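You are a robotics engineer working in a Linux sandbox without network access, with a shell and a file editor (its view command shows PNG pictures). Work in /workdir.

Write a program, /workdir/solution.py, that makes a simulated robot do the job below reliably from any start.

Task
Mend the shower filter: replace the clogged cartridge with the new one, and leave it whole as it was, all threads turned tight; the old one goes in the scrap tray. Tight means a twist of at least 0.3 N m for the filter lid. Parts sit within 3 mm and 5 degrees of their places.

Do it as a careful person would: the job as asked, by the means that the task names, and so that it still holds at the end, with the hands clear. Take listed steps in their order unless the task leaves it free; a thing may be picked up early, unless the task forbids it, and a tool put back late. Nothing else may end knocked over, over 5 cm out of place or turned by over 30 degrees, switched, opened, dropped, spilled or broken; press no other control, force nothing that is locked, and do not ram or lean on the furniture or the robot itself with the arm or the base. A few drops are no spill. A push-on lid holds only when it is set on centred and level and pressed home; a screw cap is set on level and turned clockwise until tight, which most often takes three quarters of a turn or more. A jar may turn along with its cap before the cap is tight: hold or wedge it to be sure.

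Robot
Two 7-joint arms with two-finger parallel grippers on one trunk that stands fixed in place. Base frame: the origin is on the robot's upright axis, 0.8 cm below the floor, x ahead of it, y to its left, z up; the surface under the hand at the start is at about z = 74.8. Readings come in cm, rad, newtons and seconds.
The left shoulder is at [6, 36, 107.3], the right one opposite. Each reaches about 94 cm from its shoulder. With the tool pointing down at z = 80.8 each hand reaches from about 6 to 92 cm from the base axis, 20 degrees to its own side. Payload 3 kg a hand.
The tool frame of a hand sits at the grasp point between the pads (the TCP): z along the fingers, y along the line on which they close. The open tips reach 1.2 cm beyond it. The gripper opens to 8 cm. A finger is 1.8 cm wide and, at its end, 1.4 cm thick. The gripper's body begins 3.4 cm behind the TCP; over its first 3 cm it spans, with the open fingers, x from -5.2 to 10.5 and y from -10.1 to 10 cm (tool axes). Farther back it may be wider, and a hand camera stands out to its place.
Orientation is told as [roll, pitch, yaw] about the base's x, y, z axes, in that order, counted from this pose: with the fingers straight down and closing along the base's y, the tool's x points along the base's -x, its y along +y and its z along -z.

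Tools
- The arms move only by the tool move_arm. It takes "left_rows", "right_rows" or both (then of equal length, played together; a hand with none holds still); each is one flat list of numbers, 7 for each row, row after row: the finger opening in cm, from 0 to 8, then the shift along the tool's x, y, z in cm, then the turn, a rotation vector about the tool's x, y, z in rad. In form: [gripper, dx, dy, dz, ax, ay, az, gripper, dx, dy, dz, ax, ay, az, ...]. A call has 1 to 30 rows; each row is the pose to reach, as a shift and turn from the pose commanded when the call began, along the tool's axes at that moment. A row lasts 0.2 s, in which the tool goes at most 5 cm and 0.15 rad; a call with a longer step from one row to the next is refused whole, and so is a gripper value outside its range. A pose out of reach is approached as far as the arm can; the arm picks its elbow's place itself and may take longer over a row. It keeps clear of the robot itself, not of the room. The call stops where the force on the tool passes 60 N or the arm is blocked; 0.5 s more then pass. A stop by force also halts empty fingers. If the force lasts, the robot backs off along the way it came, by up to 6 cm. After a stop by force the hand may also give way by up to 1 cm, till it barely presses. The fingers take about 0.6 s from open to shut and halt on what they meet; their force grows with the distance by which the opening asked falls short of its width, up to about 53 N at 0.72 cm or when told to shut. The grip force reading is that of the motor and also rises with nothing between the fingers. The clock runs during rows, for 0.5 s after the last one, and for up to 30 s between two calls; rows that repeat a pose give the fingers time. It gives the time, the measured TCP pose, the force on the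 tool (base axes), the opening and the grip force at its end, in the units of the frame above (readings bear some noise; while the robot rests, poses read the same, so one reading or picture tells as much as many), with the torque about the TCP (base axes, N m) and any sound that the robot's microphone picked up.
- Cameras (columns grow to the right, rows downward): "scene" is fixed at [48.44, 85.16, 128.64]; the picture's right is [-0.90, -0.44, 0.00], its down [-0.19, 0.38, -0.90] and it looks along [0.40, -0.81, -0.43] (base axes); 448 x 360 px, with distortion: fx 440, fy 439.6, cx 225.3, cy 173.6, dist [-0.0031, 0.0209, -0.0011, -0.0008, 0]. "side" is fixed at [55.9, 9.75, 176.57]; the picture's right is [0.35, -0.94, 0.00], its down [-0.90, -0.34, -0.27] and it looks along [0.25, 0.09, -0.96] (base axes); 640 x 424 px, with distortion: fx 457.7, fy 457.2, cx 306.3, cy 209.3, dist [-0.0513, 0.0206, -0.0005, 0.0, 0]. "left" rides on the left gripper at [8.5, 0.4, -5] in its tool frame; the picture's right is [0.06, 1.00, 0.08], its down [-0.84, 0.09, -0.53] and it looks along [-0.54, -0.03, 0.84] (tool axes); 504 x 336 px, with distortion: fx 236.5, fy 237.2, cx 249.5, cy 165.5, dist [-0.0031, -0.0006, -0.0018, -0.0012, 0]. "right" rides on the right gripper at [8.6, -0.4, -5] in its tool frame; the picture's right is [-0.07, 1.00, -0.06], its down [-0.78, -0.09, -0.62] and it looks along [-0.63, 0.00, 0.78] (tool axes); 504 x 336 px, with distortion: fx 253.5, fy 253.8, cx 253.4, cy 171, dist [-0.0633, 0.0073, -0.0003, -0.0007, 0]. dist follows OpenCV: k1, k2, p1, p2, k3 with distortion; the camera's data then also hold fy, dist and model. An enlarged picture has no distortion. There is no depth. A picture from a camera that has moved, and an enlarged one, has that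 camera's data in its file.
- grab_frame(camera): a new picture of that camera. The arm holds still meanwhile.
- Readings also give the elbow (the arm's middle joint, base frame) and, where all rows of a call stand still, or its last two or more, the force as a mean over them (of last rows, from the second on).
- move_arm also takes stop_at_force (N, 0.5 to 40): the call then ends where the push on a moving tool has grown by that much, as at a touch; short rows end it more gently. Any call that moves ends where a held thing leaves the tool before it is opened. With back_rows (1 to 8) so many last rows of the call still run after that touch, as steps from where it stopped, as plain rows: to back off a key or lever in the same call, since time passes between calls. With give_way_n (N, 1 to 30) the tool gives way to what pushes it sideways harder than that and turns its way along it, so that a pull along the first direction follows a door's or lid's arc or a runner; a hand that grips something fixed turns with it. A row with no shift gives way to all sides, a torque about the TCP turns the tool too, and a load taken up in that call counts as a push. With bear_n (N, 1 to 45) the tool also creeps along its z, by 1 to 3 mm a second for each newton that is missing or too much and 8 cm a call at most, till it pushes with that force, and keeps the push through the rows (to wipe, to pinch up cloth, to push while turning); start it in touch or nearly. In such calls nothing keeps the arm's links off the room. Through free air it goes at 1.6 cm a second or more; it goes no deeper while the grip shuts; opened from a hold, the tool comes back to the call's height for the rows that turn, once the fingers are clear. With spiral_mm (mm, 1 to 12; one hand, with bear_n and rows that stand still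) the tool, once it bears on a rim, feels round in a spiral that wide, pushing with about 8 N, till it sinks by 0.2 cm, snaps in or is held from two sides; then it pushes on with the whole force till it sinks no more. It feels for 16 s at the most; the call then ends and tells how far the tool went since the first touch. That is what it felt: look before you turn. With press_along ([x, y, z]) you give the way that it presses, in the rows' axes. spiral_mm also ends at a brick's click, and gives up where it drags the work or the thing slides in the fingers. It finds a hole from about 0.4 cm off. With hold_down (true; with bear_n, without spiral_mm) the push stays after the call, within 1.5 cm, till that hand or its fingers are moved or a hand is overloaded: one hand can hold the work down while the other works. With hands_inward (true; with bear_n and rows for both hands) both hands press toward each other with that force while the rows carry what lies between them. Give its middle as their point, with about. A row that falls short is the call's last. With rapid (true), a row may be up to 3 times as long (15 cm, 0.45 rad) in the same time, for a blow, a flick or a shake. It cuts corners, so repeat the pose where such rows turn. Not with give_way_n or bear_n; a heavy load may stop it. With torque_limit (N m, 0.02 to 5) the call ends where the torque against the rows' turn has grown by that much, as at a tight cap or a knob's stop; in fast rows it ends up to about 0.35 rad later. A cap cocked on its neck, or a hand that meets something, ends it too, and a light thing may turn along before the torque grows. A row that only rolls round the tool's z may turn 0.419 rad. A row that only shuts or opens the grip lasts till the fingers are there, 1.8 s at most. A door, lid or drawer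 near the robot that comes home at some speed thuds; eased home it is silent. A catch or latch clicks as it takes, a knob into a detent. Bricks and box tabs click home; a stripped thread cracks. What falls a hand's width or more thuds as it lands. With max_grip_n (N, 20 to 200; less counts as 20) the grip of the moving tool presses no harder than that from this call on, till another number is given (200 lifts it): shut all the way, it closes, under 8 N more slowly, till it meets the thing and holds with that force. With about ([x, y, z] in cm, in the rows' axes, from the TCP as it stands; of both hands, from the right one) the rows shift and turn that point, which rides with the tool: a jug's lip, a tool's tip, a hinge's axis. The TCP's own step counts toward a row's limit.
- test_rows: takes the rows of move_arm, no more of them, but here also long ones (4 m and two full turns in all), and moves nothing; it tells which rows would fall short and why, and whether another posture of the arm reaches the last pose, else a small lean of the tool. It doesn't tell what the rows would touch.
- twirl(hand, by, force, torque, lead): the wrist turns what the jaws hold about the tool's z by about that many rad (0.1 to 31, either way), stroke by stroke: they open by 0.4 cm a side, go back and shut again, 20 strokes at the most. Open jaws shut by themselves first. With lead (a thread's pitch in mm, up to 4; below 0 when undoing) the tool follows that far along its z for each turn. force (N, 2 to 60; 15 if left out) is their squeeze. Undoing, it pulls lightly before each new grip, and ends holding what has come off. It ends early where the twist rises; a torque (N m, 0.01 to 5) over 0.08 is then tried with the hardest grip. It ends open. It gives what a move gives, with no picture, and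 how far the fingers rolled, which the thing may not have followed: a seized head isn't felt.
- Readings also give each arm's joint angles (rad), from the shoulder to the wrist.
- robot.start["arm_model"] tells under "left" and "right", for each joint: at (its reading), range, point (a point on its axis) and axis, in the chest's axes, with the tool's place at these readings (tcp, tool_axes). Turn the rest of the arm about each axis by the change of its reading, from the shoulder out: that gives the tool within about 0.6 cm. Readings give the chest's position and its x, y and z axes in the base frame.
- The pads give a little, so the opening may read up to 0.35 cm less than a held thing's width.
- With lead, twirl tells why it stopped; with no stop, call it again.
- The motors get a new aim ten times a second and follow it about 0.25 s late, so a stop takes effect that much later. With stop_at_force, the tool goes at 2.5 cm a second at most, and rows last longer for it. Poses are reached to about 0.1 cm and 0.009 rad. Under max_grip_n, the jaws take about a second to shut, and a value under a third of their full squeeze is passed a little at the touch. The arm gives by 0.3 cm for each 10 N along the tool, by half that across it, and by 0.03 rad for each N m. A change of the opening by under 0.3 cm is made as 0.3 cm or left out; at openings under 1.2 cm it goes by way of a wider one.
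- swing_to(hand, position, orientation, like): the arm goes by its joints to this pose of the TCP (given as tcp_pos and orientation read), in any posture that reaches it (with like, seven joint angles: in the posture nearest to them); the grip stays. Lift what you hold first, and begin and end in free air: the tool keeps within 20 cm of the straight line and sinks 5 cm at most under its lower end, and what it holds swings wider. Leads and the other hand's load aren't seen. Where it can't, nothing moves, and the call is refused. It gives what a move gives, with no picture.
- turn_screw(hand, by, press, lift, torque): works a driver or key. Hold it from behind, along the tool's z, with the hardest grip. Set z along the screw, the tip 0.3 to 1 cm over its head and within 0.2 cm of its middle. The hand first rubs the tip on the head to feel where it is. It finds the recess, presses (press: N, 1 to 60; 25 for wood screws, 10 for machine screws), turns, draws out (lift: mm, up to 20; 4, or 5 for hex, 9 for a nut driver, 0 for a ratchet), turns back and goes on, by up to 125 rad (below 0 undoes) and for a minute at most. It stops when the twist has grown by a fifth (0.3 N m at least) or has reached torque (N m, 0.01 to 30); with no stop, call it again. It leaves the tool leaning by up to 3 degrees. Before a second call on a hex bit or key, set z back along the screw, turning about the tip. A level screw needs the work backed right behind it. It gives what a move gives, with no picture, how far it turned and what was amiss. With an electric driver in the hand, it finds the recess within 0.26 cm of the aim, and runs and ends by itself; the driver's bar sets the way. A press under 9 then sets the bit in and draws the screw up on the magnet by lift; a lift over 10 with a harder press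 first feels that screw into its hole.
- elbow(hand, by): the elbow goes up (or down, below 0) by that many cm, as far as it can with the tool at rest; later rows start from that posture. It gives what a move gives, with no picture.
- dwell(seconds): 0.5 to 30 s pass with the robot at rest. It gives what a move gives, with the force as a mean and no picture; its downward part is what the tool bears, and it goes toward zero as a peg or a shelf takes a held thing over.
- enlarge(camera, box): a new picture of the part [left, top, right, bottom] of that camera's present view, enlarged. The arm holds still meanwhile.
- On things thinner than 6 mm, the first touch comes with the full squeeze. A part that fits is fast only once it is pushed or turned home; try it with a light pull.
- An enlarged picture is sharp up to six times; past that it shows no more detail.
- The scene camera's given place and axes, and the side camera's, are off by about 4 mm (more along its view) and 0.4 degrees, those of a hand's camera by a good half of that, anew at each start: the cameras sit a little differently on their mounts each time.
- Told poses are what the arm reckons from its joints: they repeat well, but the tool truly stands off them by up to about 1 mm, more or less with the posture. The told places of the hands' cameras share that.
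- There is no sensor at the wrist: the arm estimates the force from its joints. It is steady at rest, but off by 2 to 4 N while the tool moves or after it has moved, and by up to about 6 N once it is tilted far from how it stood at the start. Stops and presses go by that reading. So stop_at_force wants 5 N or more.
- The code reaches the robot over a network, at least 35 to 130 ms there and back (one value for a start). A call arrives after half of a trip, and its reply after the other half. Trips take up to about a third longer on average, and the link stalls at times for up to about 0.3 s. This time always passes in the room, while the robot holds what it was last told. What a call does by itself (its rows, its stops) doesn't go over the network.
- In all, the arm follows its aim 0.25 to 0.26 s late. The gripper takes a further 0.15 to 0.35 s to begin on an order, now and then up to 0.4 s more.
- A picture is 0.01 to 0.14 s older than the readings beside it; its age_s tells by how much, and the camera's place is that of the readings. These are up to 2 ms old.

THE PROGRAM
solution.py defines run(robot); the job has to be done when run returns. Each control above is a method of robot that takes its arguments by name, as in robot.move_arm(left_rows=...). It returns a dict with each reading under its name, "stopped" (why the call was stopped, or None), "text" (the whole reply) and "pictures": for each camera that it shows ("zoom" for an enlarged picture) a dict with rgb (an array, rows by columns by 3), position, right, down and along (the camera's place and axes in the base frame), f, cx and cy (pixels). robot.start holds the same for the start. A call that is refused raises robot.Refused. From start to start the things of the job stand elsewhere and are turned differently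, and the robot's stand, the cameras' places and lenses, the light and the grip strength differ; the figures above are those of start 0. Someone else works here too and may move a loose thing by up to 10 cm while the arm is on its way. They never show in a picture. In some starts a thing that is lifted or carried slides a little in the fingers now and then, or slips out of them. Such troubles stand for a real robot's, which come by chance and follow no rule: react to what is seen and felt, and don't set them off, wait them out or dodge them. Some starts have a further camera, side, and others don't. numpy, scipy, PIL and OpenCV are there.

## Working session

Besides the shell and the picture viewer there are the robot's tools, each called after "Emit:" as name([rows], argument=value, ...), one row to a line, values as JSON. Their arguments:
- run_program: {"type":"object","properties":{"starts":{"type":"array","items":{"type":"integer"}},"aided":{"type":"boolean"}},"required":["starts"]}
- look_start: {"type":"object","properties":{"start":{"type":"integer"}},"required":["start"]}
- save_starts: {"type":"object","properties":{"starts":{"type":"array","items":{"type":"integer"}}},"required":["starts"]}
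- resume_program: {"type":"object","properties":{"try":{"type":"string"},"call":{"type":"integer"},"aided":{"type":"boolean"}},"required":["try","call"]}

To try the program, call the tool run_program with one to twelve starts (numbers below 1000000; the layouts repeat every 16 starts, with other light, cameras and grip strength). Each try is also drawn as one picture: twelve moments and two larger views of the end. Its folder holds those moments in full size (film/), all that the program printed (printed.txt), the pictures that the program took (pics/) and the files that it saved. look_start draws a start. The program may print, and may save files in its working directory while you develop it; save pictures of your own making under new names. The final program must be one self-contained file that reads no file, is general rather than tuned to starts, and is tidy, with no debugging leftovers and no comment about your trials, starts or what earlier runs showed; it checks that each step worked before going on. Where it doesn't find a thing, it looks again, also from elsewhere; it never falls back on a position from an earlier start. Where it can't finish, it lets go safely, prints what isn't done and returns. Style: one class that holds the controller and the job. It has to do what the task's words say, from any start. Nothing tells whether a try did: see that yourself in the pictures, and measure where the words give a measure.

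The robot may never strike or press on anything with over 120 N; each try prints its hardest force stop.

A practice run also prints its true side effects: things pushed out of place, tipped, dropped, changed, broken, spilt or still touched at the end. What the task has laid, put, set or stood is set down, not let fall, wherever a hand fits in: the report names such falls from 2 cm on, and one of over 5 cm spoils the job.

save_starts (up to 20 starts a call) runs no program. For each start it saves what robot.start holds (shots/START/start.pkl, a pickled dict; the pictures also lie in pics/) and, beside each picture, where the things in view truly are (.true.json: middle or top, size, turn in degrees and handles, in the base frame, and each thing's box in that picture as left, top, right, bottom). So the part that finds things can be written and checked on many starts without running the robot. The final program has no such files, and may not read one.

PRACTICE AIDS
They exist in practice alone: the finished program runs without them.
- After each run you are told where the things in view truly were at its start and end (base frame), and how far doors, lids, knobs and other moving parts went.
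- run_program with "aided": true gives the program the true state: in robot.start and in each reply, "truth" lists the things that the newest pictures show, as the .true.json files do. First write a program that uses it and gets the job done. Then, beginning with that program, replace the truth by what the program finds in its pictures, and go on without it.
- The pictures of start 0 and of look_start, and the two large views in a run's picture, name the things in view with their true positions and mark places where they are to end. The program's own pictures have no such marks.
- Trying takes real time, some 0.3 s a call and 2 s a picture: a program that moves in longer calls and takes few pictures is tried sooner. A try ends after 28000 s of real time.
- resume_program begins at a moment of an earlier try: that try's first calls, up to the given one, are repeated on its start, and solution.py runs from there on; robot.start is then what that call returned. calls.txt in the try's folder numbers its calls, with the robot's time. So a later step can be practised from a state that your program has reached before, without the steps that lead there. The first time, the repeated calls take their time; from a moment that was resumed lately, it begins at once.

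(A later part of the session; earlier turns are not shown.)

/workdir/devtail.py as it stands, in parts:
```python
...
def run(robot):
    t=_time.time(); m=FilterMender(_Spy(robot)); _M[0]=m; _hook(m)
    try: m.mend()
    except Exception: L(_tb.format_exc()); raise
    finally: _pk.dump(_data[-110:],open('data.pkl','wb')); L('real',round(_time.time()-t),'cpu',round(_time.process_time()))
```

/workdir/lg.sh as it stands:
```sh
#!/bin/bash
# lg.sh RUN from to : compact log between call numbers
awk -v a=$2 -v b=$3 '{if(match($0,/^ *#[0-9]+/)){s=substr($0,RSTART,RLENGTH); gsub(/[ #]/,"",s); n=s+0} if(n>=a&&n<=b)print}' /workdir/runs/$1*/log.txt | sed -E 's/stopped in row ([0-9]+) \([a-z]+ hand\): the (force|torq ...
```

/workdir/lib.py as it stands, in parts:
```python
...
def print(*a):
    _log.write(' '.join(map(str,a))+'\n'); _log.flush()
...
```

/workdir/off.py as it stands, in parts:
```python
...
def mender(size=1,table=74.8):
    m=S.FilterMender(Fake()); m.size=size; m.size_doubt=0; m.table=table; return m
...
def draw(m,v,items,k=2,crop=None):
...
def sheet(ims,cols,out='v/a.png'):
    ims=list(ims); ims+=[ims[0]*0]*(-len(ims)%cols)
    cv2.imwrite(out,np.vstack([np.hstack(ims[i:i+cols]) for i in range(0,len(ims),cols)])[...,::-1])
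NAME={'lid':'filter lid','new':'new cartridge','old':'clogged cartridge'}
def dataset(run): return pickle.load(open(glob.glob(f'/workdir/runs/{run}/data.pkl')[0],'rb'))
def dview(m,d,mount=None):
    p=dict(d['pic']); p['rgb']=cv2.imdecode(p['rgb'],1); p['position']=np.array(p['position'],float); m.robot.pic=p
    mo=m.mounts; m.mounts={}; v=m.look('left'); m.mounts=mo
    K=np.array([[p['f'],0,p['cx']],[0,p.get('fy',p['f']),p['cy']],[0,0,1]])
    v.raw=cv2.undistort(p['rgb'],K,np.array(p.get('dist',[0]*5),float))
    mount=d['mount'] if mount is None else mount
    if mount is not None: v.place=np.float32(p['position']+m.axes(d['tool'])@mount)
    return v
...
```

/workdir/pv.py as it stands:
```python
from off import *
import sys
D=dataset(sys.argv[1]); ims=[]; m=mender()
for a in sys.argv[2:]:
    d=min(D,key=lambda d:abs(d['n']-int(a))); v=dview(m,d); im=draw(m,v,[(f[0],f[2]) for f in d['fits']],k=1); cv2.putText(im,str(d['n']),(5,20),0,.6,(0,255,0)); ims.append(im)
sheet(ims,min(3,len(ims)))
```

View /workdir/v/a.png

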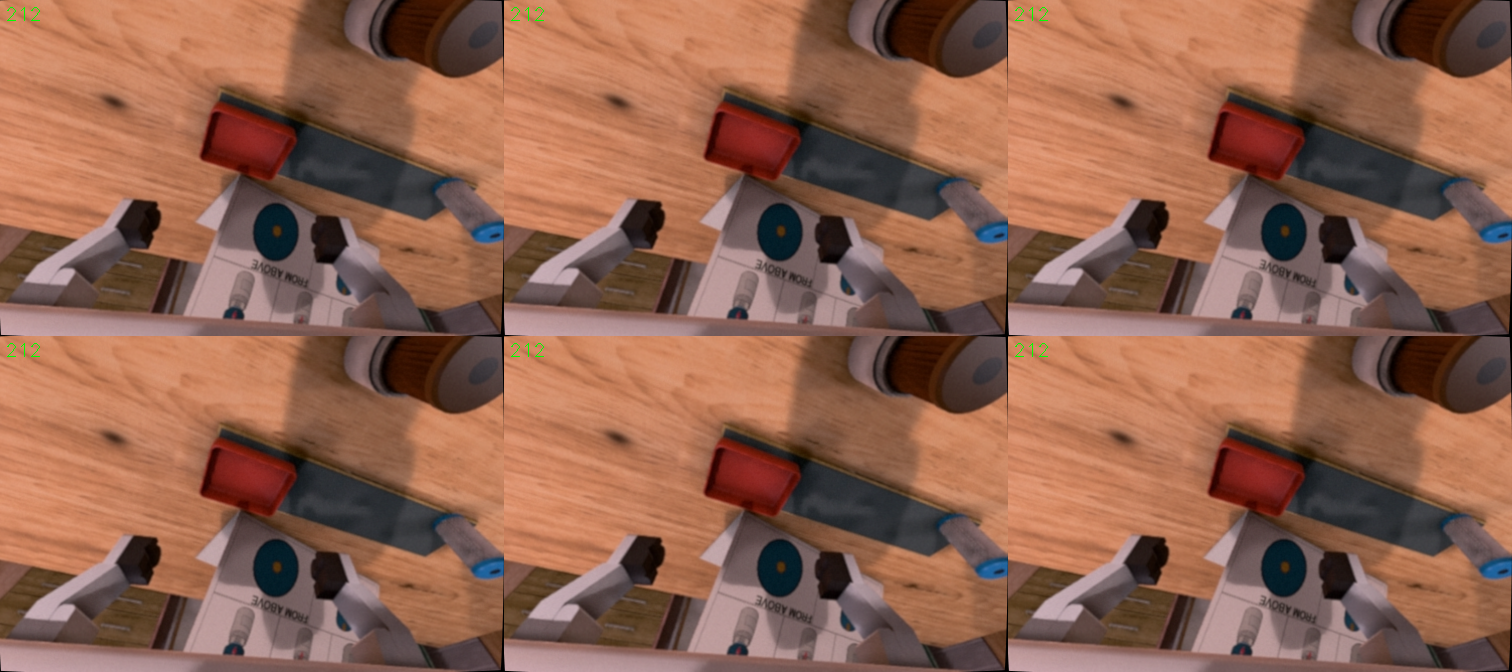

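```bash
cd /workdir && sed -i 's/_data\[-110:\]/_data[:200]/' devtail.py; ./lg.sh 022_start2 186 188 200; echo; ./lg.sh 022_start3 160 164 200; echo; ./lg.sh 022_start5 158 178 200;  ./lg.sh 022_start5 199 211 200; python3 pv.py 022_start3 160 164 168
```

```text
#186 t404.4 r n24 [63.38 -23.79 100.02] [0.003 -0.004 2.281] F [-0.4 0.0 -0.3] tw 0.02 o 8.0 
#187 t408.4 r n17 [64.21 -20.0 83.87] [0.0 0.005 -2.819] F [0.0 0.4 0.1] tw -0.03 o 8.0 
#188 pic right
= fit_resting lid ([64.27 -20.65 74.94 UP 0.93 0.00],0.02) truth@188 [60.4 -26.8] foot 74.9 tilt 0 yaw -85.0
PRINT Setback: the lid is not where it was.
> let_go

#160 t347.5 l n2 [77.44 32.2 83.21] [0.004 0.0 -0.059] F [-0.3 -0.6 -2.7] tw -0.04 o 3.95 
#161 pic left
= fit new ([77.57 32.20 76.11 0.00 -0.00 1.00 0.88 0.00],0.46) truth@161 [77.5 32.2] foot 76.2 tilt 0 yaw -42.0
= fit new ([77.57 32.20 76.10 0.01 -0.00 1.00 0.88 0.00],0.47) truth@161 [77.5 32.2] foot 76.2 tilt 0 yaw -42.0
#162 t353.0 l n24 [69.83 10.99 83.31] [0.004 -0.002 -0.059] F [1.4 1.7 -0.2] tw -0.04 o 3.95 
#163 t356.6 l n15 [65.82 0.03 89.53] [-0.005 -0.002 -0.057] F [1.0 0.3 -1.1] tw -0.07 o 3.95 
#164 pic left
= fit new ([65.95 -0.01 82.46 UP 0.88 0.00],0.46) truth@164 [65.9 0.0] foot 82.5 tilt 1 yaw -42.0
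= fit new ([65.90 -0.01 82.46 0.01 0.00 1.00 0.88 0.00],0.48) truth@164 [65.9 0.0] foot 82.5 tilt 1 yaw -42.0
= fit_resting flank ([68.56 1.68 74.03 -0.42 -0.15 0.89 0.88 0.00],0.62) truth@164 [64.6 1.0] foot 74.3 tilt 0 yaw -23.0
PRINT Setback: the housing is not where it was.
> let_go

#158 pic left
= fit new ([64.39 -0.06 82.63 -0.00 0.00 1.00 1.02 0.00],0.46) truth@158 [64.3 -0.1] foot 83.0 tilt 0 yaw -106.0
= fit new ([64.37 -0.06 82.63 UP 1.02 0.00],0.46) truth@158 [64.3 -0.1] foot 83.0 tilt 0 yaw -106.0
= fit_resting flank ([64.34 0.18 73.42 UP 1.02 0.00],0.54) truth@158 [64.3 0.2] foot 73.3 tilt 0 yaw -73.0
#159 t346.1 l n1 [64.49 0.17 90.75] [0.005 0.004 -0.079] F [0.3 0.6 -2.9] tw -0.08 o 4.49 
#160 t351.1 l n23 [64.58 0.05 82.92] [-0.002 0.0 -0.078] F [0.1 1.3 -3.3] tw -0.00 o 4.49 STOP23 force
#161 t352.5 l n6 [64.5 0.1 82.91] [-0.002 0.0 -0.078] F [-0.4 1.5 -3.1] tw -0.07 o 4.49 STOP4 force
#162 t354.2 l n5 [64.6 0.01 82.92] [0.0 -0.005 -0.079] F [-1.0 0.7 -1.0] tw 0.04 o 4.49 STOP5 force
#163 t356.4 l n8 [64.53 0.11 82.91] [0.0 -0.002 -0.079] F [-0.5 2.1 -0.4] tw -0.01 o 4.49 STOP8 force
#164 t357.1 l n1 [64.44 0.05 83.02] [0.0 -0.002 -0.079] F [0.2 1.3 -3.3] tw -0.01 o 4.49 
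> release loaded [64.41 0.14 73.42 UP 1.02 0.48]
#165 t358.7 l n3 [64.44 0.05 83.12] [0.0 -0.002 -0.079] F [0.7 0.5 -2.1] tw 0.01 o 8.0 
#166 pic left
= fit_resting loaded ([64.36 0.32 72.97 -0.00 0.00 1.00 1.02 -0.08],0.50) truth@166 [64.3 0.3] foot 73.3 tilt 0 yaw -74.0 | part@166 foot 74.2 yaw -107.0
#167 t360.2 l n4 [64.52 0.06 89.05] [0.0 -0.002 -0.079] F [-0.8 -0.5 -2.4] tw -0.04 o 8.0 
> press_home
#168 t362.5 l n9 [64.23 0.36 88.27] [0.002 0.003 -0.55] F [0.0 1.3 -0.3] tw 0.02 o 8.0 
#169 pic left
= fit_resting loaded ([64.51 0.29 72.72 -0.01 -0.01 1.00 1.02 0.06],0.52) truth@169 [64.3 0.3] foot 73.3 tilt 0 yaw -74.0 | part@169 foot 74.2 yaw -107.0
#170 t364.6 l n3 [64.24 0.38 88.26] [0.002 0.003 -0.55] F [-0.5 1.1 -0.1] tw 0.00 o 0.0 
#171 t365.4 l n1 [64.48 0.21 88.26] [0.002 0.003 -0.55] F [-0.3 0.9 -0.6] tw -0.01 o 0.0 
#172 t368.6 l n16 [64.52 0.17 85.25] [-0.002 -0.002 -0.548] F [-0.3 0.6 -0.8] tw -0.02 o 0.0 STOP13 force
#173 t369.9 l n9 [64.52 0.2 85.25] [-0.002 -0.002 -0.548] F [0.7 1.1 -1.0] tw 0.00 o 0.0 STOP4 force
#174 t373.0 l n16 [64.75 0.08 85.25] [0.0 -0.003 -0.548] F [0.1 1.7 3.6] tw -0.02 o 0.0 STOP13 force
#175 t376.2 l n16 [64.83 0.01 85.25] [0.002 -0.005 -0.548] F [1.4 0.7 3.0] tw -0.04 o 0.0 STOP13 force
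#176 t377.3 l n3 [64.28 0.2 88.21] [-0.007 0.0 -0.548] F [0.4 0.4 -1.1] tw 0.02 o 0.0 
#177 t379.1 l n3 [64.27 0.23 88.22] [-0.005 0.004 -0.548] F [1.0 0.3 -1.0] tw 0.05 o 7.96 
PRINT Setback: the new cartridge is not in its seat.
> let_go
#178 t382.4 l n13 [62.08 31.02 104.47] [0.004 -0.002 0.001] F [0.3 -0.3 -0.8] tw 0.08 o 7.96 
> take_stock
#199 pic left
= fit_resting loaded ([64.39 0.06 73.42 UP 1.02 -0.33],0.42) truth@199 [64.5 0.0] foot 73.3 tilt 0 yaw -73.0 | part@199 foot 74.2 yaw -107.0
#200 t434.0 l n3 [64.47 0.1 88.45] [0.0 0.004 -0.548] F [0.6 1.4 -1.2] tw 0.01 o 0.0 
#201 t434.8 l n1 [64.34 0.03 88.5] [-0.003 -0.005 -0.557] F [0.8 1.6 -0.6] tw 0.08 o 0.0 
#202 t438.3 l n15 [64.46 -0.02 85.25] [-0.002 0.0 -0.552] F [0.7 2.1 -0.5] tw 0.04 o 0.0 STOP15 force
#203 t439.6 l n5 [64.42 0.07 85.24] [-0.002 0.0 -0.552] F [-0.3 1.9 -0.9] tw 0.03 o 0.0 STOP4 force
#204 t442.9 l n13 [64.73 -0.15 85.25] [0.002 -0.003 -0.552] F [-0.9 1.8 1.9] tw -0.03 o 0.0 STOP13 force
#205 t446.3 l n13 [64.77 -0.13 85.25] [0.002 -0.002 -0.552] F [1.0 3.0 2.5] tw -0.03 o 0.0 STOP13 force
#206 t447.6 l n3 [64.3 0.08 88.39] [0.0 -0.002 -0.552] F [0.2 1.3 0.3] tw 0.01 o 0.0 
#207 t449.5 l n3 [64.3 0.06 88.4] [0.0 -0.002 -0.552] F [0.3 1.3 0.2] tw 0.02 o 7.96 
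> close_filter
> put_on lid
> take lid [64.39 0.06] True
#208 t452.8 l n13 [61.97 31.0 104.45] [0.0 0.007 -0.002] F [0.4 0.6 -0.8] tw -0.04 o 7.96 
#209 t458.2 r n24 [62.73 -23.77 98.49] [0.002 -0.003 2.286] F [2.6 -0.4 -0.1] tw -0.08 o 8.0 
#210 t461.9 r n16 [63.31 -19.87 82.69] [0.0 0.0 -2.812] F [1.7 -0.5 -0.1] tw -0.13 o 8.0 
#211 pic right
= fit_resting lid ([63.70 -19.65 73.42 UP 1.02 0.00],0.01) truth@211 [70.2 -24.1] foot 73.3 tilt 0 yaw -92.0
PRINT Setback: the lid is not where it was.
> let_go
```

View /workdir/v/a.png

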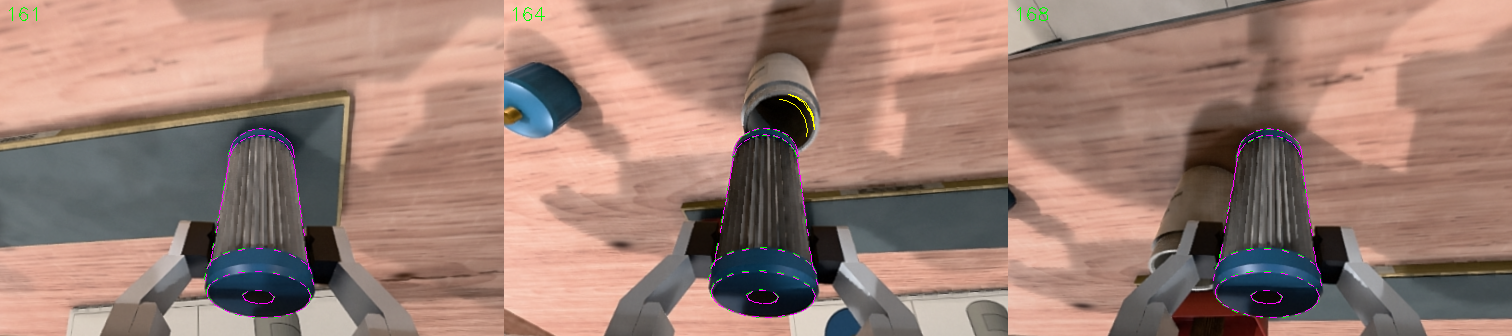

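```bash
cd /workdir && ./lg.sh 022_start3 125 150 170; echo; grep -h -A14 "> calibrate" runs/022_start5/log.txt | grep "= fit" | cut -c1-200; grep -h "= get_ready" runs/022_*/log.txt | cut -c1-260;  ./lg.sh 022_start5 15 27 170
```

```text
#125 t271.1 r n17 [62.01 -30.96 105.29] [-0.002 0.0 0.0] F [0.8 -0.5 -2.7] tw -0.05 o 7.98 
#126 t276.4 l n24 [64.59 15.91 99.42] [0.012 1.016 1.044] F [-0.9 -0.6 1.7] tw 0.01 o 8.02 
#127 t280.4 l n17 [65.99 7.79 79.86] [-0.478 1.56 1.089] F [0.7 -1.0 2.1] tw 0.09 o 8.02 
#128 pic left
= fit_resting clogged ([65.86 -0.05 74.30 UP 0.88 -0.07],0.51) truth@128 [66.0 0.0] foot 74.3 tilt 0 yaw -42.0 | part@128 foot 75.0 yaw -42.0
#129 t281.4 l n1 [65.82 5.56 79.83] [0.122 1.543 1.693] F [1.1 -1.1 2.5] tw 0.15 o 8.02 
#130 t284.2 l n11 [65.92 0.33 79.88] [0.2 1.552 1.77] F [-0.1 0.0 0.7] tw 0.07 o 8.02 
#131 t285.8 l n3 [65.93 0.34 79.88] [-0.18 1.553 1.391] F [0.3 0.2 1.0] tw 0.08 o 5.09 
#132 t291.1 r n24 [65.62 -5.13 97.0] [0.002 -0.552 1.438] F [-0.8 0.2 -1.7] tw 0.01 o 7.98 
#133 t292.7 r n5 [65.97 -2.89 87.21] [-0.003 -0.597 1.574] F [0.7 -0.7 -1.5] tw 0.18 o 7.98 
#134 t295.3 r n10 [65.95 -0.08 83.03] [-0.002 -0.595 1.573] F [0.2 -1.3 -1.4] tw 0.07 o 7.98 
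#135 t297.3 r n3 [65.95 -0.06 83.03] [-0.002 -0.595 1.573] F [0.1 -1.5 -1.2] tw 0.09 o 3.91 
#136 t300.0 r n11 [65.93 -0.07 87.09] [-0.003 -0.595 1.573] F [0.8 -1.6 -5.6] tw 0.03 o 3.91 
#137 pic right
= fit old ([65.95 0.01 78.95 -0.00 -0.00 1.00 0.88 0.00],0.31) truth@137 [66.0 0.0] foot 79.0 tilt 0 yaw -42.0
= fit old ([65.95 0.22 79.55 -0.00 -0.03 1.00 0.88 0.00],0.33) truth@137 [66.0 0.0] foot 79.0 tilt 0 yaw -42.0
#138 t303.8 r n15 [68.93 -7.0 84.36] [0.003 -0.606 1.569] F [0.5 -2.3 -3.9] tw 0.07 o 3.91 
> leave_housing
#139 t305.4 l n3 [65.93 0.37 79.87] [-0.169 1.555 1.401] F [0.5 -0.6 1.1] tw 0.19 o 7.98 
#140 t307.1 l n6 [65.9 7.92 80.95] [-0.148 1.545 1.425] F [0.8 -2.1 0.5] tw 0.12 o 7.98 
#141 t312.6 l n24 [63.75 21.17 101.35] [0.004 0.667 0.677] F [0.3 -1.0 0.0] tw -0.01 o 7.98 
#142 t316.4 l n16 [61.96 30.94 105.3] [0.0 0.0 0.002] F [1.0 -1.8 -1.4] tw -0.05 o 7.98 
> set_down [84.20 -2.37] 75.90
#143 t320.8 r n19 [84.15 -2.37 87.77] [-0.004 -0.599 0.977] F [1.5 -2.1 -1.7] tw 0.02 o 3.91 
#144 pic right
= fit old ([84.27 -2.27 79.68 -0.00 -0.00 1.00 0.88 0.00],0.53) truth@144 [84.2 -2.3] foot 79.8 tilt 0 yaw -76.0
= fit old ([84.28 -2.26 79.69 -0.01 -0.01 1.00 0.88 0.00],0.54) truth@144 [84.2 -2.3] foot 79.8 tilt 0 yaw -76.0
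#145 t321.9 r n2 [84.17 -2.5 87.84] [0.007 -0.595 0.972] F [-0.7 -0.4 -0.3] tw -0.11 o 3.91 
#146 t325.9 r n20 [84.18 -2.45 83.87] [0.002 -0.595 0.974] F [0.5 -1.2 0.2] tw -0.04 o 3.91 STOP17 force
#147 t327.4 r n10 [84.13 -2.45 83.87] [0.002 -0.595 0.974] F [0.9 -2.2 0.0] tw 0.02 o 3.91 STOP4 force
> release old [84.20 -2.36 75.78 0.00 -0.00 1.00 0.88 0.00]
#148 t328.9 r n3 [84.1 -2.47 83.83] [0.002 -0.595 0.974] F [1.7 -1.5 -0.6] tw -0.07 o 8.02 
#149 pic right
= fit_resting old ([84.39 -1.87 75.90 UP 0.88 0.00],0.31) truth@149 [84.1 -2.4] foot 75.9 tilt 0 yaw -76.0
#150 t330.9 r n4 [84.1 -2.44 89.76] [0.004 -0.595 0.974] F [0.2 0.9 -2.5] tw -0.08 o 8.02 

  = fit filter ([64.81 0.01 73.50 0.00 0.00 1.00 1.02 -0.30],0.50) truth@41 [64.4, 0.0] foot 73.3 tilt 0 yaw -91.0 | part@41 foot 80.6 yaw 161.0
  = fit filter ([64.21 -0.15 73.25 0.00 0.00 1.00 1.02 -0.06],0.57) truth@44 [64.4, 0.0] foot 73.3 tilt 0 yaw -91.0 | part@44 foot 80.6 yaw 161.0
  = fit filter ([64.43 -0.14 73.72 0.00 0.00 1.00 1.02 0.03],0.57) truth@48 [64.4, 0.0] foot 73.3 tilt 0 yaw -91.0 | part@48 foot 80.6 yaw 161.0
= get_ready {'left': '[0.03 -0.04 -0.10]', 'right': '[-0.05 0.04 -0.13]'} table 74.82 size 1.0082508250825084 {'new cartridge': [4.5, 4.5, 9.6], 'filter lid': [6.1, 6.1, 5.8], 'scrap tray': [13.1, 9.3, 3.1], 'filter housing': [5.8, 5.8, 8.1], 'shower filter ki
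= get_ready {'left': '[-0.24 -0.02 0.06]', 'right': '[-0.15 0.04 -0.14]'} table 74.94 size 0.9339933993399341 {'new cartridge': [4.2, 4.2, 9.0], 'filter lid': [5.7, 5.7, 5.5], 'filter housing': [5.5, 5.5, 7.6], 'scrap tray': [12.5, 9.1, 3.2], 'shower filter ki
= get_ready {'left': '[-0.09 -0.02 0.10]', 'right': '[-0.17 0.19 0.40]'} table 74.3 size 0.8762376237623763 {'new cartridge': [4.0, 4.0, 8.5], 'filter lid': [5.4, 5.4, 5.2], 'scrap tray': [13.4, 8.5, 2.8], 'filter housing': [5.2, 5.2, 7.2], 'shower filter kit 
= get_ready {'left': '[0.13 0.15 -0.30]', 'right': '[0.33 0.05 -0.07]'} table 74.50999999999999 size 1.0148514851485149 {'new cartridge': [4.5, 4.5, 9.6], 'filter lid': [6.1, 6.1, 5.8], 'scrap tray': [12.1, 9.1, 2.8], 'filter housing': [5.8, 5.8, 8.1], 'shower
= get_ready {'left': '[0.34 -0.01 -0.04]', 'right': '[-0.05 0.18 0.09]'} table 73.42 size 1.0214521452145215 {'new cartridge': [4.6, 4.6, 9.8], 'filter lid': [6.2, 6.2, 6.0], 'scrap tray': [13.2, 8.7, 3.0], 'filter housing': [6.0, 6.0, 8.3], 'shower filter kit
= get_ready {'left': '[-0.25 -0.06 0.47]', 'right': '[-0.10 -0.06 0.05]'} table 73.44 size 0.8910891089108912 {'new cartridge': [4.0, 4.0, 8.6], 'filter lid': [5.5, 5.5, 5.3], 'scrap tray': [13.3, 8.3, 3.0], 'filter housing': [5.3, 5.3, 7.3], 'shower filter ki
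#15 pic left
cand 2 new 0.47 [79.9 30.  79.4] 0| 0.12 [79.9 27.2 77.1] 96| 0.09 [80.4 25.9 77.2] 86|
= find new
> red_box <>
= red_box [80.88 -10.84]
#16 t35.9 l n12 [61.93 31.05 105.78] [0.003 -0.002 -0.003] F [1.0 -0.6 -0.9] tw 0.03 o 8.0 
#17 t38.9 r n12 [77.93 -11.71 96.64] [0.002 0.004 0.33] F [0.7 -1.3 -1.6] tw 0.01 o 8.0 
#18 pic right
> red_box <>
= red_box [81.84 -10.85]
= stock filter {'filter': '[79.26 4.67 74.80 UP 0.99 0.39]' 'new': '[79.86 30.04 74.80 0.00 0.00 1.00 1.00 0.00]'} [81.84 -10.85] {'new cartridge': ([79.8 30.0 79.4] 0) '
> get_ready
#19 t42.6 r n12 [61.95 -30.96 105.86] [-0.004 -0.002 0.0] F [1.1 -1.1 -1.9] tw -0.07 o 8.0 
#20 t46.5 l n16 [64.65 -0.13 80.11] [-0.004 -0.003 -0.002] F [0.2 0.1 -0.9] tw 0.03 o 8.0 
#21 t51.4 l n24 [64.77 -0.09 74.62] [-0.002 -0.003 0.0] F [0.1 1.2 -1.1] tw -0.06 o 8.0 STOP22 force
#22 t52.6 l n14 [64.78 -0.09 74.62] [0.0 -0.003 0.0] F [-0.8 1.2 1.3] tw 0.01 o 8.0 STOP3 force
> take filter [64.76 0.00] False
#23 t55.4 r n7 [62.08 -31.01 104.39] [-0.004 -0.002 0.0] F [0.5 -1.1 0.6] tw -0.11 o 8.0 
#24 t59.5 l n18 [79.26 4.68 90.41] [0.0 -0.238 -0.406] F [-0.1 0.0 0.5] tw -0.03 o 8.0 
#25 pic left
= fit_resting filter ([79.55 4.62 74.62 UP 1.00 0.12],0.57) truth@25 [79.2 4.7] foot 74.5 tilt 0 yaw -91.0 | part@25 foot 81.8 yaw 161.0
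#26 t60.6 l n1 [79.52 4.62 88.74] [0.007 -0.243 -0.407] F [0.3 -0.1 -0.5] tw -0.01 o 8.0 
#27 t62.9 l n9 [79.56 4.54 84.51] [0.0 -0.237 -0.405] F [-1.0 0.8 3.0] tw -0.01 o 8.0 
```

```bash
cd /workdir && cat > tl.py <<'EOF'
from off import *
import sys
last=None
for d in dataset(sys.argv[1]):
    t=d['truth'].get(NAME.get(sys.argv[2],'filter housing'))
    if t and (t['centre'],t['yaw'],t['tilt'])!=last: last=(t['centre'],t['yaw'],t['tilt']); print(t['n'],*last,end='; ')
print()
EOF
for s in 3 0 2 5 8; do python3 tl.py 022_start$s h; done; grep -n "stuck\|cling\|stick" e*.py lib.py | head
```

```text
5 [80.3, 14.0, 79.1] -85.0 0; 30 [80.2, 14.0, 79.8] -85.0 0; 32 [65.9, 0.0, 79.8] -85.0 0; 37 [65.8, -0.1, 77.9] -85.0 0; 112 [66.0, 0.0, 77.9] -42.0 0; 144 [64.6, 1.0, 77.9] -23.0 0; 214 [64.4, 1.1, 77.9] -23.0 0; 229 [64.5, 1.0, 77.9] -23.0 0; 256 [64.5, 1.1, 77.9] -31.0 0; 331 [64.2, 1.2, 77.9] -39.0 0; 339 [64.2, 1.3, 79.7] -39.0 0; 341 [80.3, 14.0, 79.8] -39.0 0; 346 [80.3, 14.0, 79.1] -39.0 0; 
5 [78.9, 15.1, 80.1] -74.0 0; 30 [78.9, 15.1, 80.7] -74.0 0; 32 [64.5, 0.0, 80.6] -74.0 0; 37 [64.5, 0.1, 78.9] -74.0 0; 105 [64.5, 0.2, 78.9] -31.0 0; 107 [64.5, 0.1, 78.9] -31.0 0; 130 [64.5, 0.0, 79.4] -31.0 1; 137 [64.5, 0.2, 78.9] -31.0 0; 166 [64.3, 0.2, 78.9] -31.0 0; 208 [64.4, 0.2, 78.9] -42.0 0; 273 [64.4, 0.3, 78.9] -43.0 0; 281 [64.4, 0.4, 80.7] -43.0 0; 283 [79.0, 15.1, 80.7] -43.0 0; 288 [79.1, 15.2, 80.1] -43.0 0; 
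5 [80.1, 5.9, 79.9] -106.0 0; 30 [80.1, 5.9, 80.6] -106.0 0; 32 [66.0, 0.1, 80.6] -106.0 1; 37 [66.0, 0.0, 78.8] -106.0 0; 113 [65.9, 0.0, 78.8] 6.0 0; 138 [65.9, -0.1, 78.9] 6.0 0; 145 [65.9, 0.0, 78.8] 6.0 0; 173 [66.1, 0.0, 78.8] 5.0 0; 188 [66.3, -0.2, 78.8] 5.0 0; 239 [66.2, -0.3, 78.8] -25.0 0; 302 [66.3, -0.2, 78.8] -26.0 0; 311 [66.2, -0.2, 80.6] -26.0 0; 313 [80.1, 6.0, 80.9] -26.0 0; 318 [80.2, 5.9, 79.9] -26.0 0; 
5 [79.2, 4.7, 78.6] -91.0 0; 31 [79.2, 4.7, 79.0] -91.0 0; 33 [64.3, 0.1, 79.8] -91.0 0; 38 [64.4, 0.0, 77.5] -91.0 0; 106 [64.4, 0.2, 77.5] -74.0 0; 108 [64.3, 0.2, 77.5] -74.0 0; 131 [64.4, 0.1, 77.7] -74.0 0; 138 [64.3, 0.2, 77.5] -73.0 0; 166 [64.3, 0.3, 77.5] -74.0 0; 181 [64.5, 0.0, 77.5] -73.0 0; 211 [64.7, -0.2, 77.5] -74.0 0; 262 [65.1, -0.1, 77.5] -87.0 0; 337 [65.0, 0.0, 77.5] -89.0 0; 346 [65.0, -0.1, 79.3] -89.0 1; 348 [79.2, 4.7, 79.7] -89.0 0; 353 [79.2, 4.6, 78.6] -89.0 0; 
5 [80.6, -5.6, 78.2] -91.0 0; 32 [80.6, -5.6, 78.8] -91.0 1; 34 [66.1, -0.1, 79.2] -91.0 1; 39 [66.2, -0.1, 77.1] -91.0 0; 80 [66.3, 0.0, 77.1] -91.0 0; 109 [66.4, 0.0, 77.1] -64.0 0; 111 [66.3, -0.1, 77.1] -64.0 0; 134 [66.5, -0.1, 77.2] -64.0 0; 142 [66.4, -0.1, 77.1] -64.0 0; 171 [66.4, -0.1, 77.1] -63.0 0; 186 [66.5, -0.2, 77.1] -63.0 0; 213 [66.7, -0.2, 77.1] -81.0 0; 265 [66.6, -0.1, 77.1] -87.0 0; 273 [66.6, 0.0, 79.0] -87.0 0; 275 [80.5, -5.6, 79.1] -87.0 0; 280 [80.6, -5.5, 78.2] -87.0 0; 
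```

```bash
cd /workdir && cat > pz.py <<'EOF'
from off import *
import sys
D=dataset(sys.argv[1]); ims=[]; m=mender()
for a in sys.argv[2:]:
    d=min(D,key=lambda d:abs(d['n']-int(a))); v=dview(m,d); im=draw(m,v,[(f[0],f[2]) for f in d['fits']],k=2,crop=450); cv2.putText(im,str(d['n']),(5,20),0,.6,(0,255,0)); ims.append(im)
sheet(ims,min(3,len(ims)))
EOF
python3 pz.py 022_start5 41 44 199; grep "= fit" runs/022_start5/log.txt | sed -E 's/, / /g; s/^ +//; s/ -?0.0[01] -?0.0[01] 1.00 / UP /; s/ tilt.*yaw [-0-9.]+ \|/ |/' | cut -c1-130 | head -32
```

```text
= fit_resting filter ([79.55 4.62 74.62 UP 1.00 0.12],0.57) truth@25 [79.2 4.7] foot 74.5 | part@25 foot 81.8 yaw 161.0
= fit_resting filter ([79.41 4.68 74.62 UP 0.99 0.15],0.48) truth@28 [79.2 4.7] foot 74.5 | part@28 foot 81.8 yaw 161.0
= fit filter ([79.64 4.58 74.66 UP 1.02 0.11],0.47) truth@31 [79.2 4.7] foot 74.8 | part@31 foot 82.1 yaw 161.0
= fit filter ([79.67 4.57 74.62 UP 1.02 0.17],0.48) truth@31 [79.2 4.7] foot 74.8 | part@31 foot 82.1 yaw 161.0
= fit filter ([64.71 0.00 75.51 UP 1.02 0.13],0.36) truth@33 [64.3 0.1] foot 75.7 | part@33 foot 83.0 yaw 161.0
= fit filter ([64.72 0.00 75.50 UP 1.02 0.14],0.37) truth@33 [64.3 0.1] foot 75.7 | part@33 foot 83.0 yaw 161.0
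= fit_resting filter ([64.79 -0.08 73.42 UP 1.02 -0.12],0.39) truth@38 [64.4 0.0] foot 73.3 | part@38 foot 80.6 yaw 161.0
= fit filter ([64.81 0.01 73.50 UP 1.02 -0.30],0.50) truth@41 [64.4 0.0] foot 73.3 | part@41 foot 80.6 yaw 161.0
= fit filter ([64.21 -0.15 73.25 UP 1.02 -0.06],0.57) truth@44 [64.4 0.0] foot 73.3 | part@44 foot 80.6 yaw 161.0
= fit filter ([64.43 -0.14 73.72 UP 1.02 0.03],0.57) truth@48 [64.4 0.0] foot 73.3 | part@48 foot 80.6 yaw 161.0
= fit filter ([64.59 0.16 73.31 UP 1.02 0.32],0.57) truth@51 [64.4 0.0] foot 73.3 | part@51 foot 80.6 yaw 161.0
= fit_resting filter ([64.43 -0.27 73.42 UP 1.02 0.15],0.42) truth@56 [64.4 0.0] foot 73.3 | part@56 foot 80.6 yaw 161.0
= fit_resting filter ([64.45 0.09 73.42 UP 1.02 0.36],0.55) truth@77 [64.4 0.0] foot 73.3 | part@77 foot 80.7 yaw -95.0
= fit_resting filter ([64.42 0.09 73.42 UP 1.02 0.35],0.45) truth@80 [64.4 0.0] foot 73.3 | part@80 foot 80.7 yaw -95.0
= fit_resting filter ([64.42 0.18 73.42 UP 1.02 1.17],0.49) truth@106 [64.4 0.2] foot 73.3 | part@106 foot 81.5 yaw -76.0
= fit lid ([64.38 0.15 85.14 UP 1.02 0.00],0.43) truth@108 [64.3 0.1] foot 85.0 tilt 1 yaw -76.0
= fit lid ([64.39 0.16 85.13 UP 1.02 0.00],0.44) truth@108 [64.3 0.1] foot 85.0 tilt 1 yaw -76.0
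= fit flank ([64.44 0.21 73.52 UP 1.02 0.00],0.64) truth@108 [64.3 0.2] foot 73.3 tilt 0 yaw -74.0
= fit flank ([64.50 0.25 76.09 UP 1.02 0.00],0.36) truth@108 [64.3 0.2] foot 73.3 tilt 0 yaw -74.0
= fit lid ([63.26 -20.04 75.33 UP 1.02 0.00],0.40) truth@111 [63.2 -20.0] foot 75.3 tilt 0 yaw -92.0
= fit lid ([63.29 -20.02 75.34 UP 1.02 0.00],0.44) truth@111 [63.2 -20.0] foot 75.3 tilt 0 yaw -92.0
= fit_resting lid ([63.24 -19.96 73.42 UP 1.02 0.00],0.42) truth@116 [63.2 -19.9] foot 73.3 tilt 0 yaw -92.0
= fit_resting clogged ([64.36 -0.09 73.42 UP 1.02 -0.12],0.46) truth@122 [64.3 0.2] foot 73.3 | part@122 foot 74.2 yaw -74.0
= fit old ([64.41 0.09 78.20 UP 1.02 0.00],0.25) truth@131 [64.3 0.1] foot 78.2 tilt 0 yaw -74.0
= fit old ([64.55 1.74 78.64 -0.00 -0.15 0.99 1.02 0.00],0.25) truth@131 [64.3 0.1] foot 78.2 tilt 0 yaw -74.0
= fit old ([81.88 -10.64 78.61 UP 1.02 0.00],0.49) truth@138 [81.8 -10.6] foot 78.6 tilt 0 yaw -90.0
= fit old ([81.89 -10.62 78.61 UP 1.02 0.00],0.49) truth@138 [81.8 -10.6] foot 78.6 tilt 0 yaw -90.0
= fit_resting old ([81.88 -10.91 75.02 UP 1.02 0.00],0.31) truth@143 [81.9 -10.9] foot 74.9 tilt 0 yaw -90.0
= fit_resting old ([81.85 -10.86 75.02 UP 1.02 0.00],0.47) truth@146 [81.9 -10.9] foot 74.9 tilt 0 yaw -90.0
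= fit_resting new ([79.97 29.96 73.98 UP 1.02 0.00],0.49) truth@149 [79.8 30.0] foot 74.5 tilt 0 yaw -106.0
= fit_resting new ([79.91 30.06 74.09 UP 1.02 0.00],0.52) truth@152 [79.8 30.0] foot 74.5 tilt 0 yaw -106.0
= fit new ([79.84 30.08 75.34 UP 1.02 0.00],0.50) truth@155 [79.8 30.1] foot 75.7 tilt 0 yaw -106.0
```

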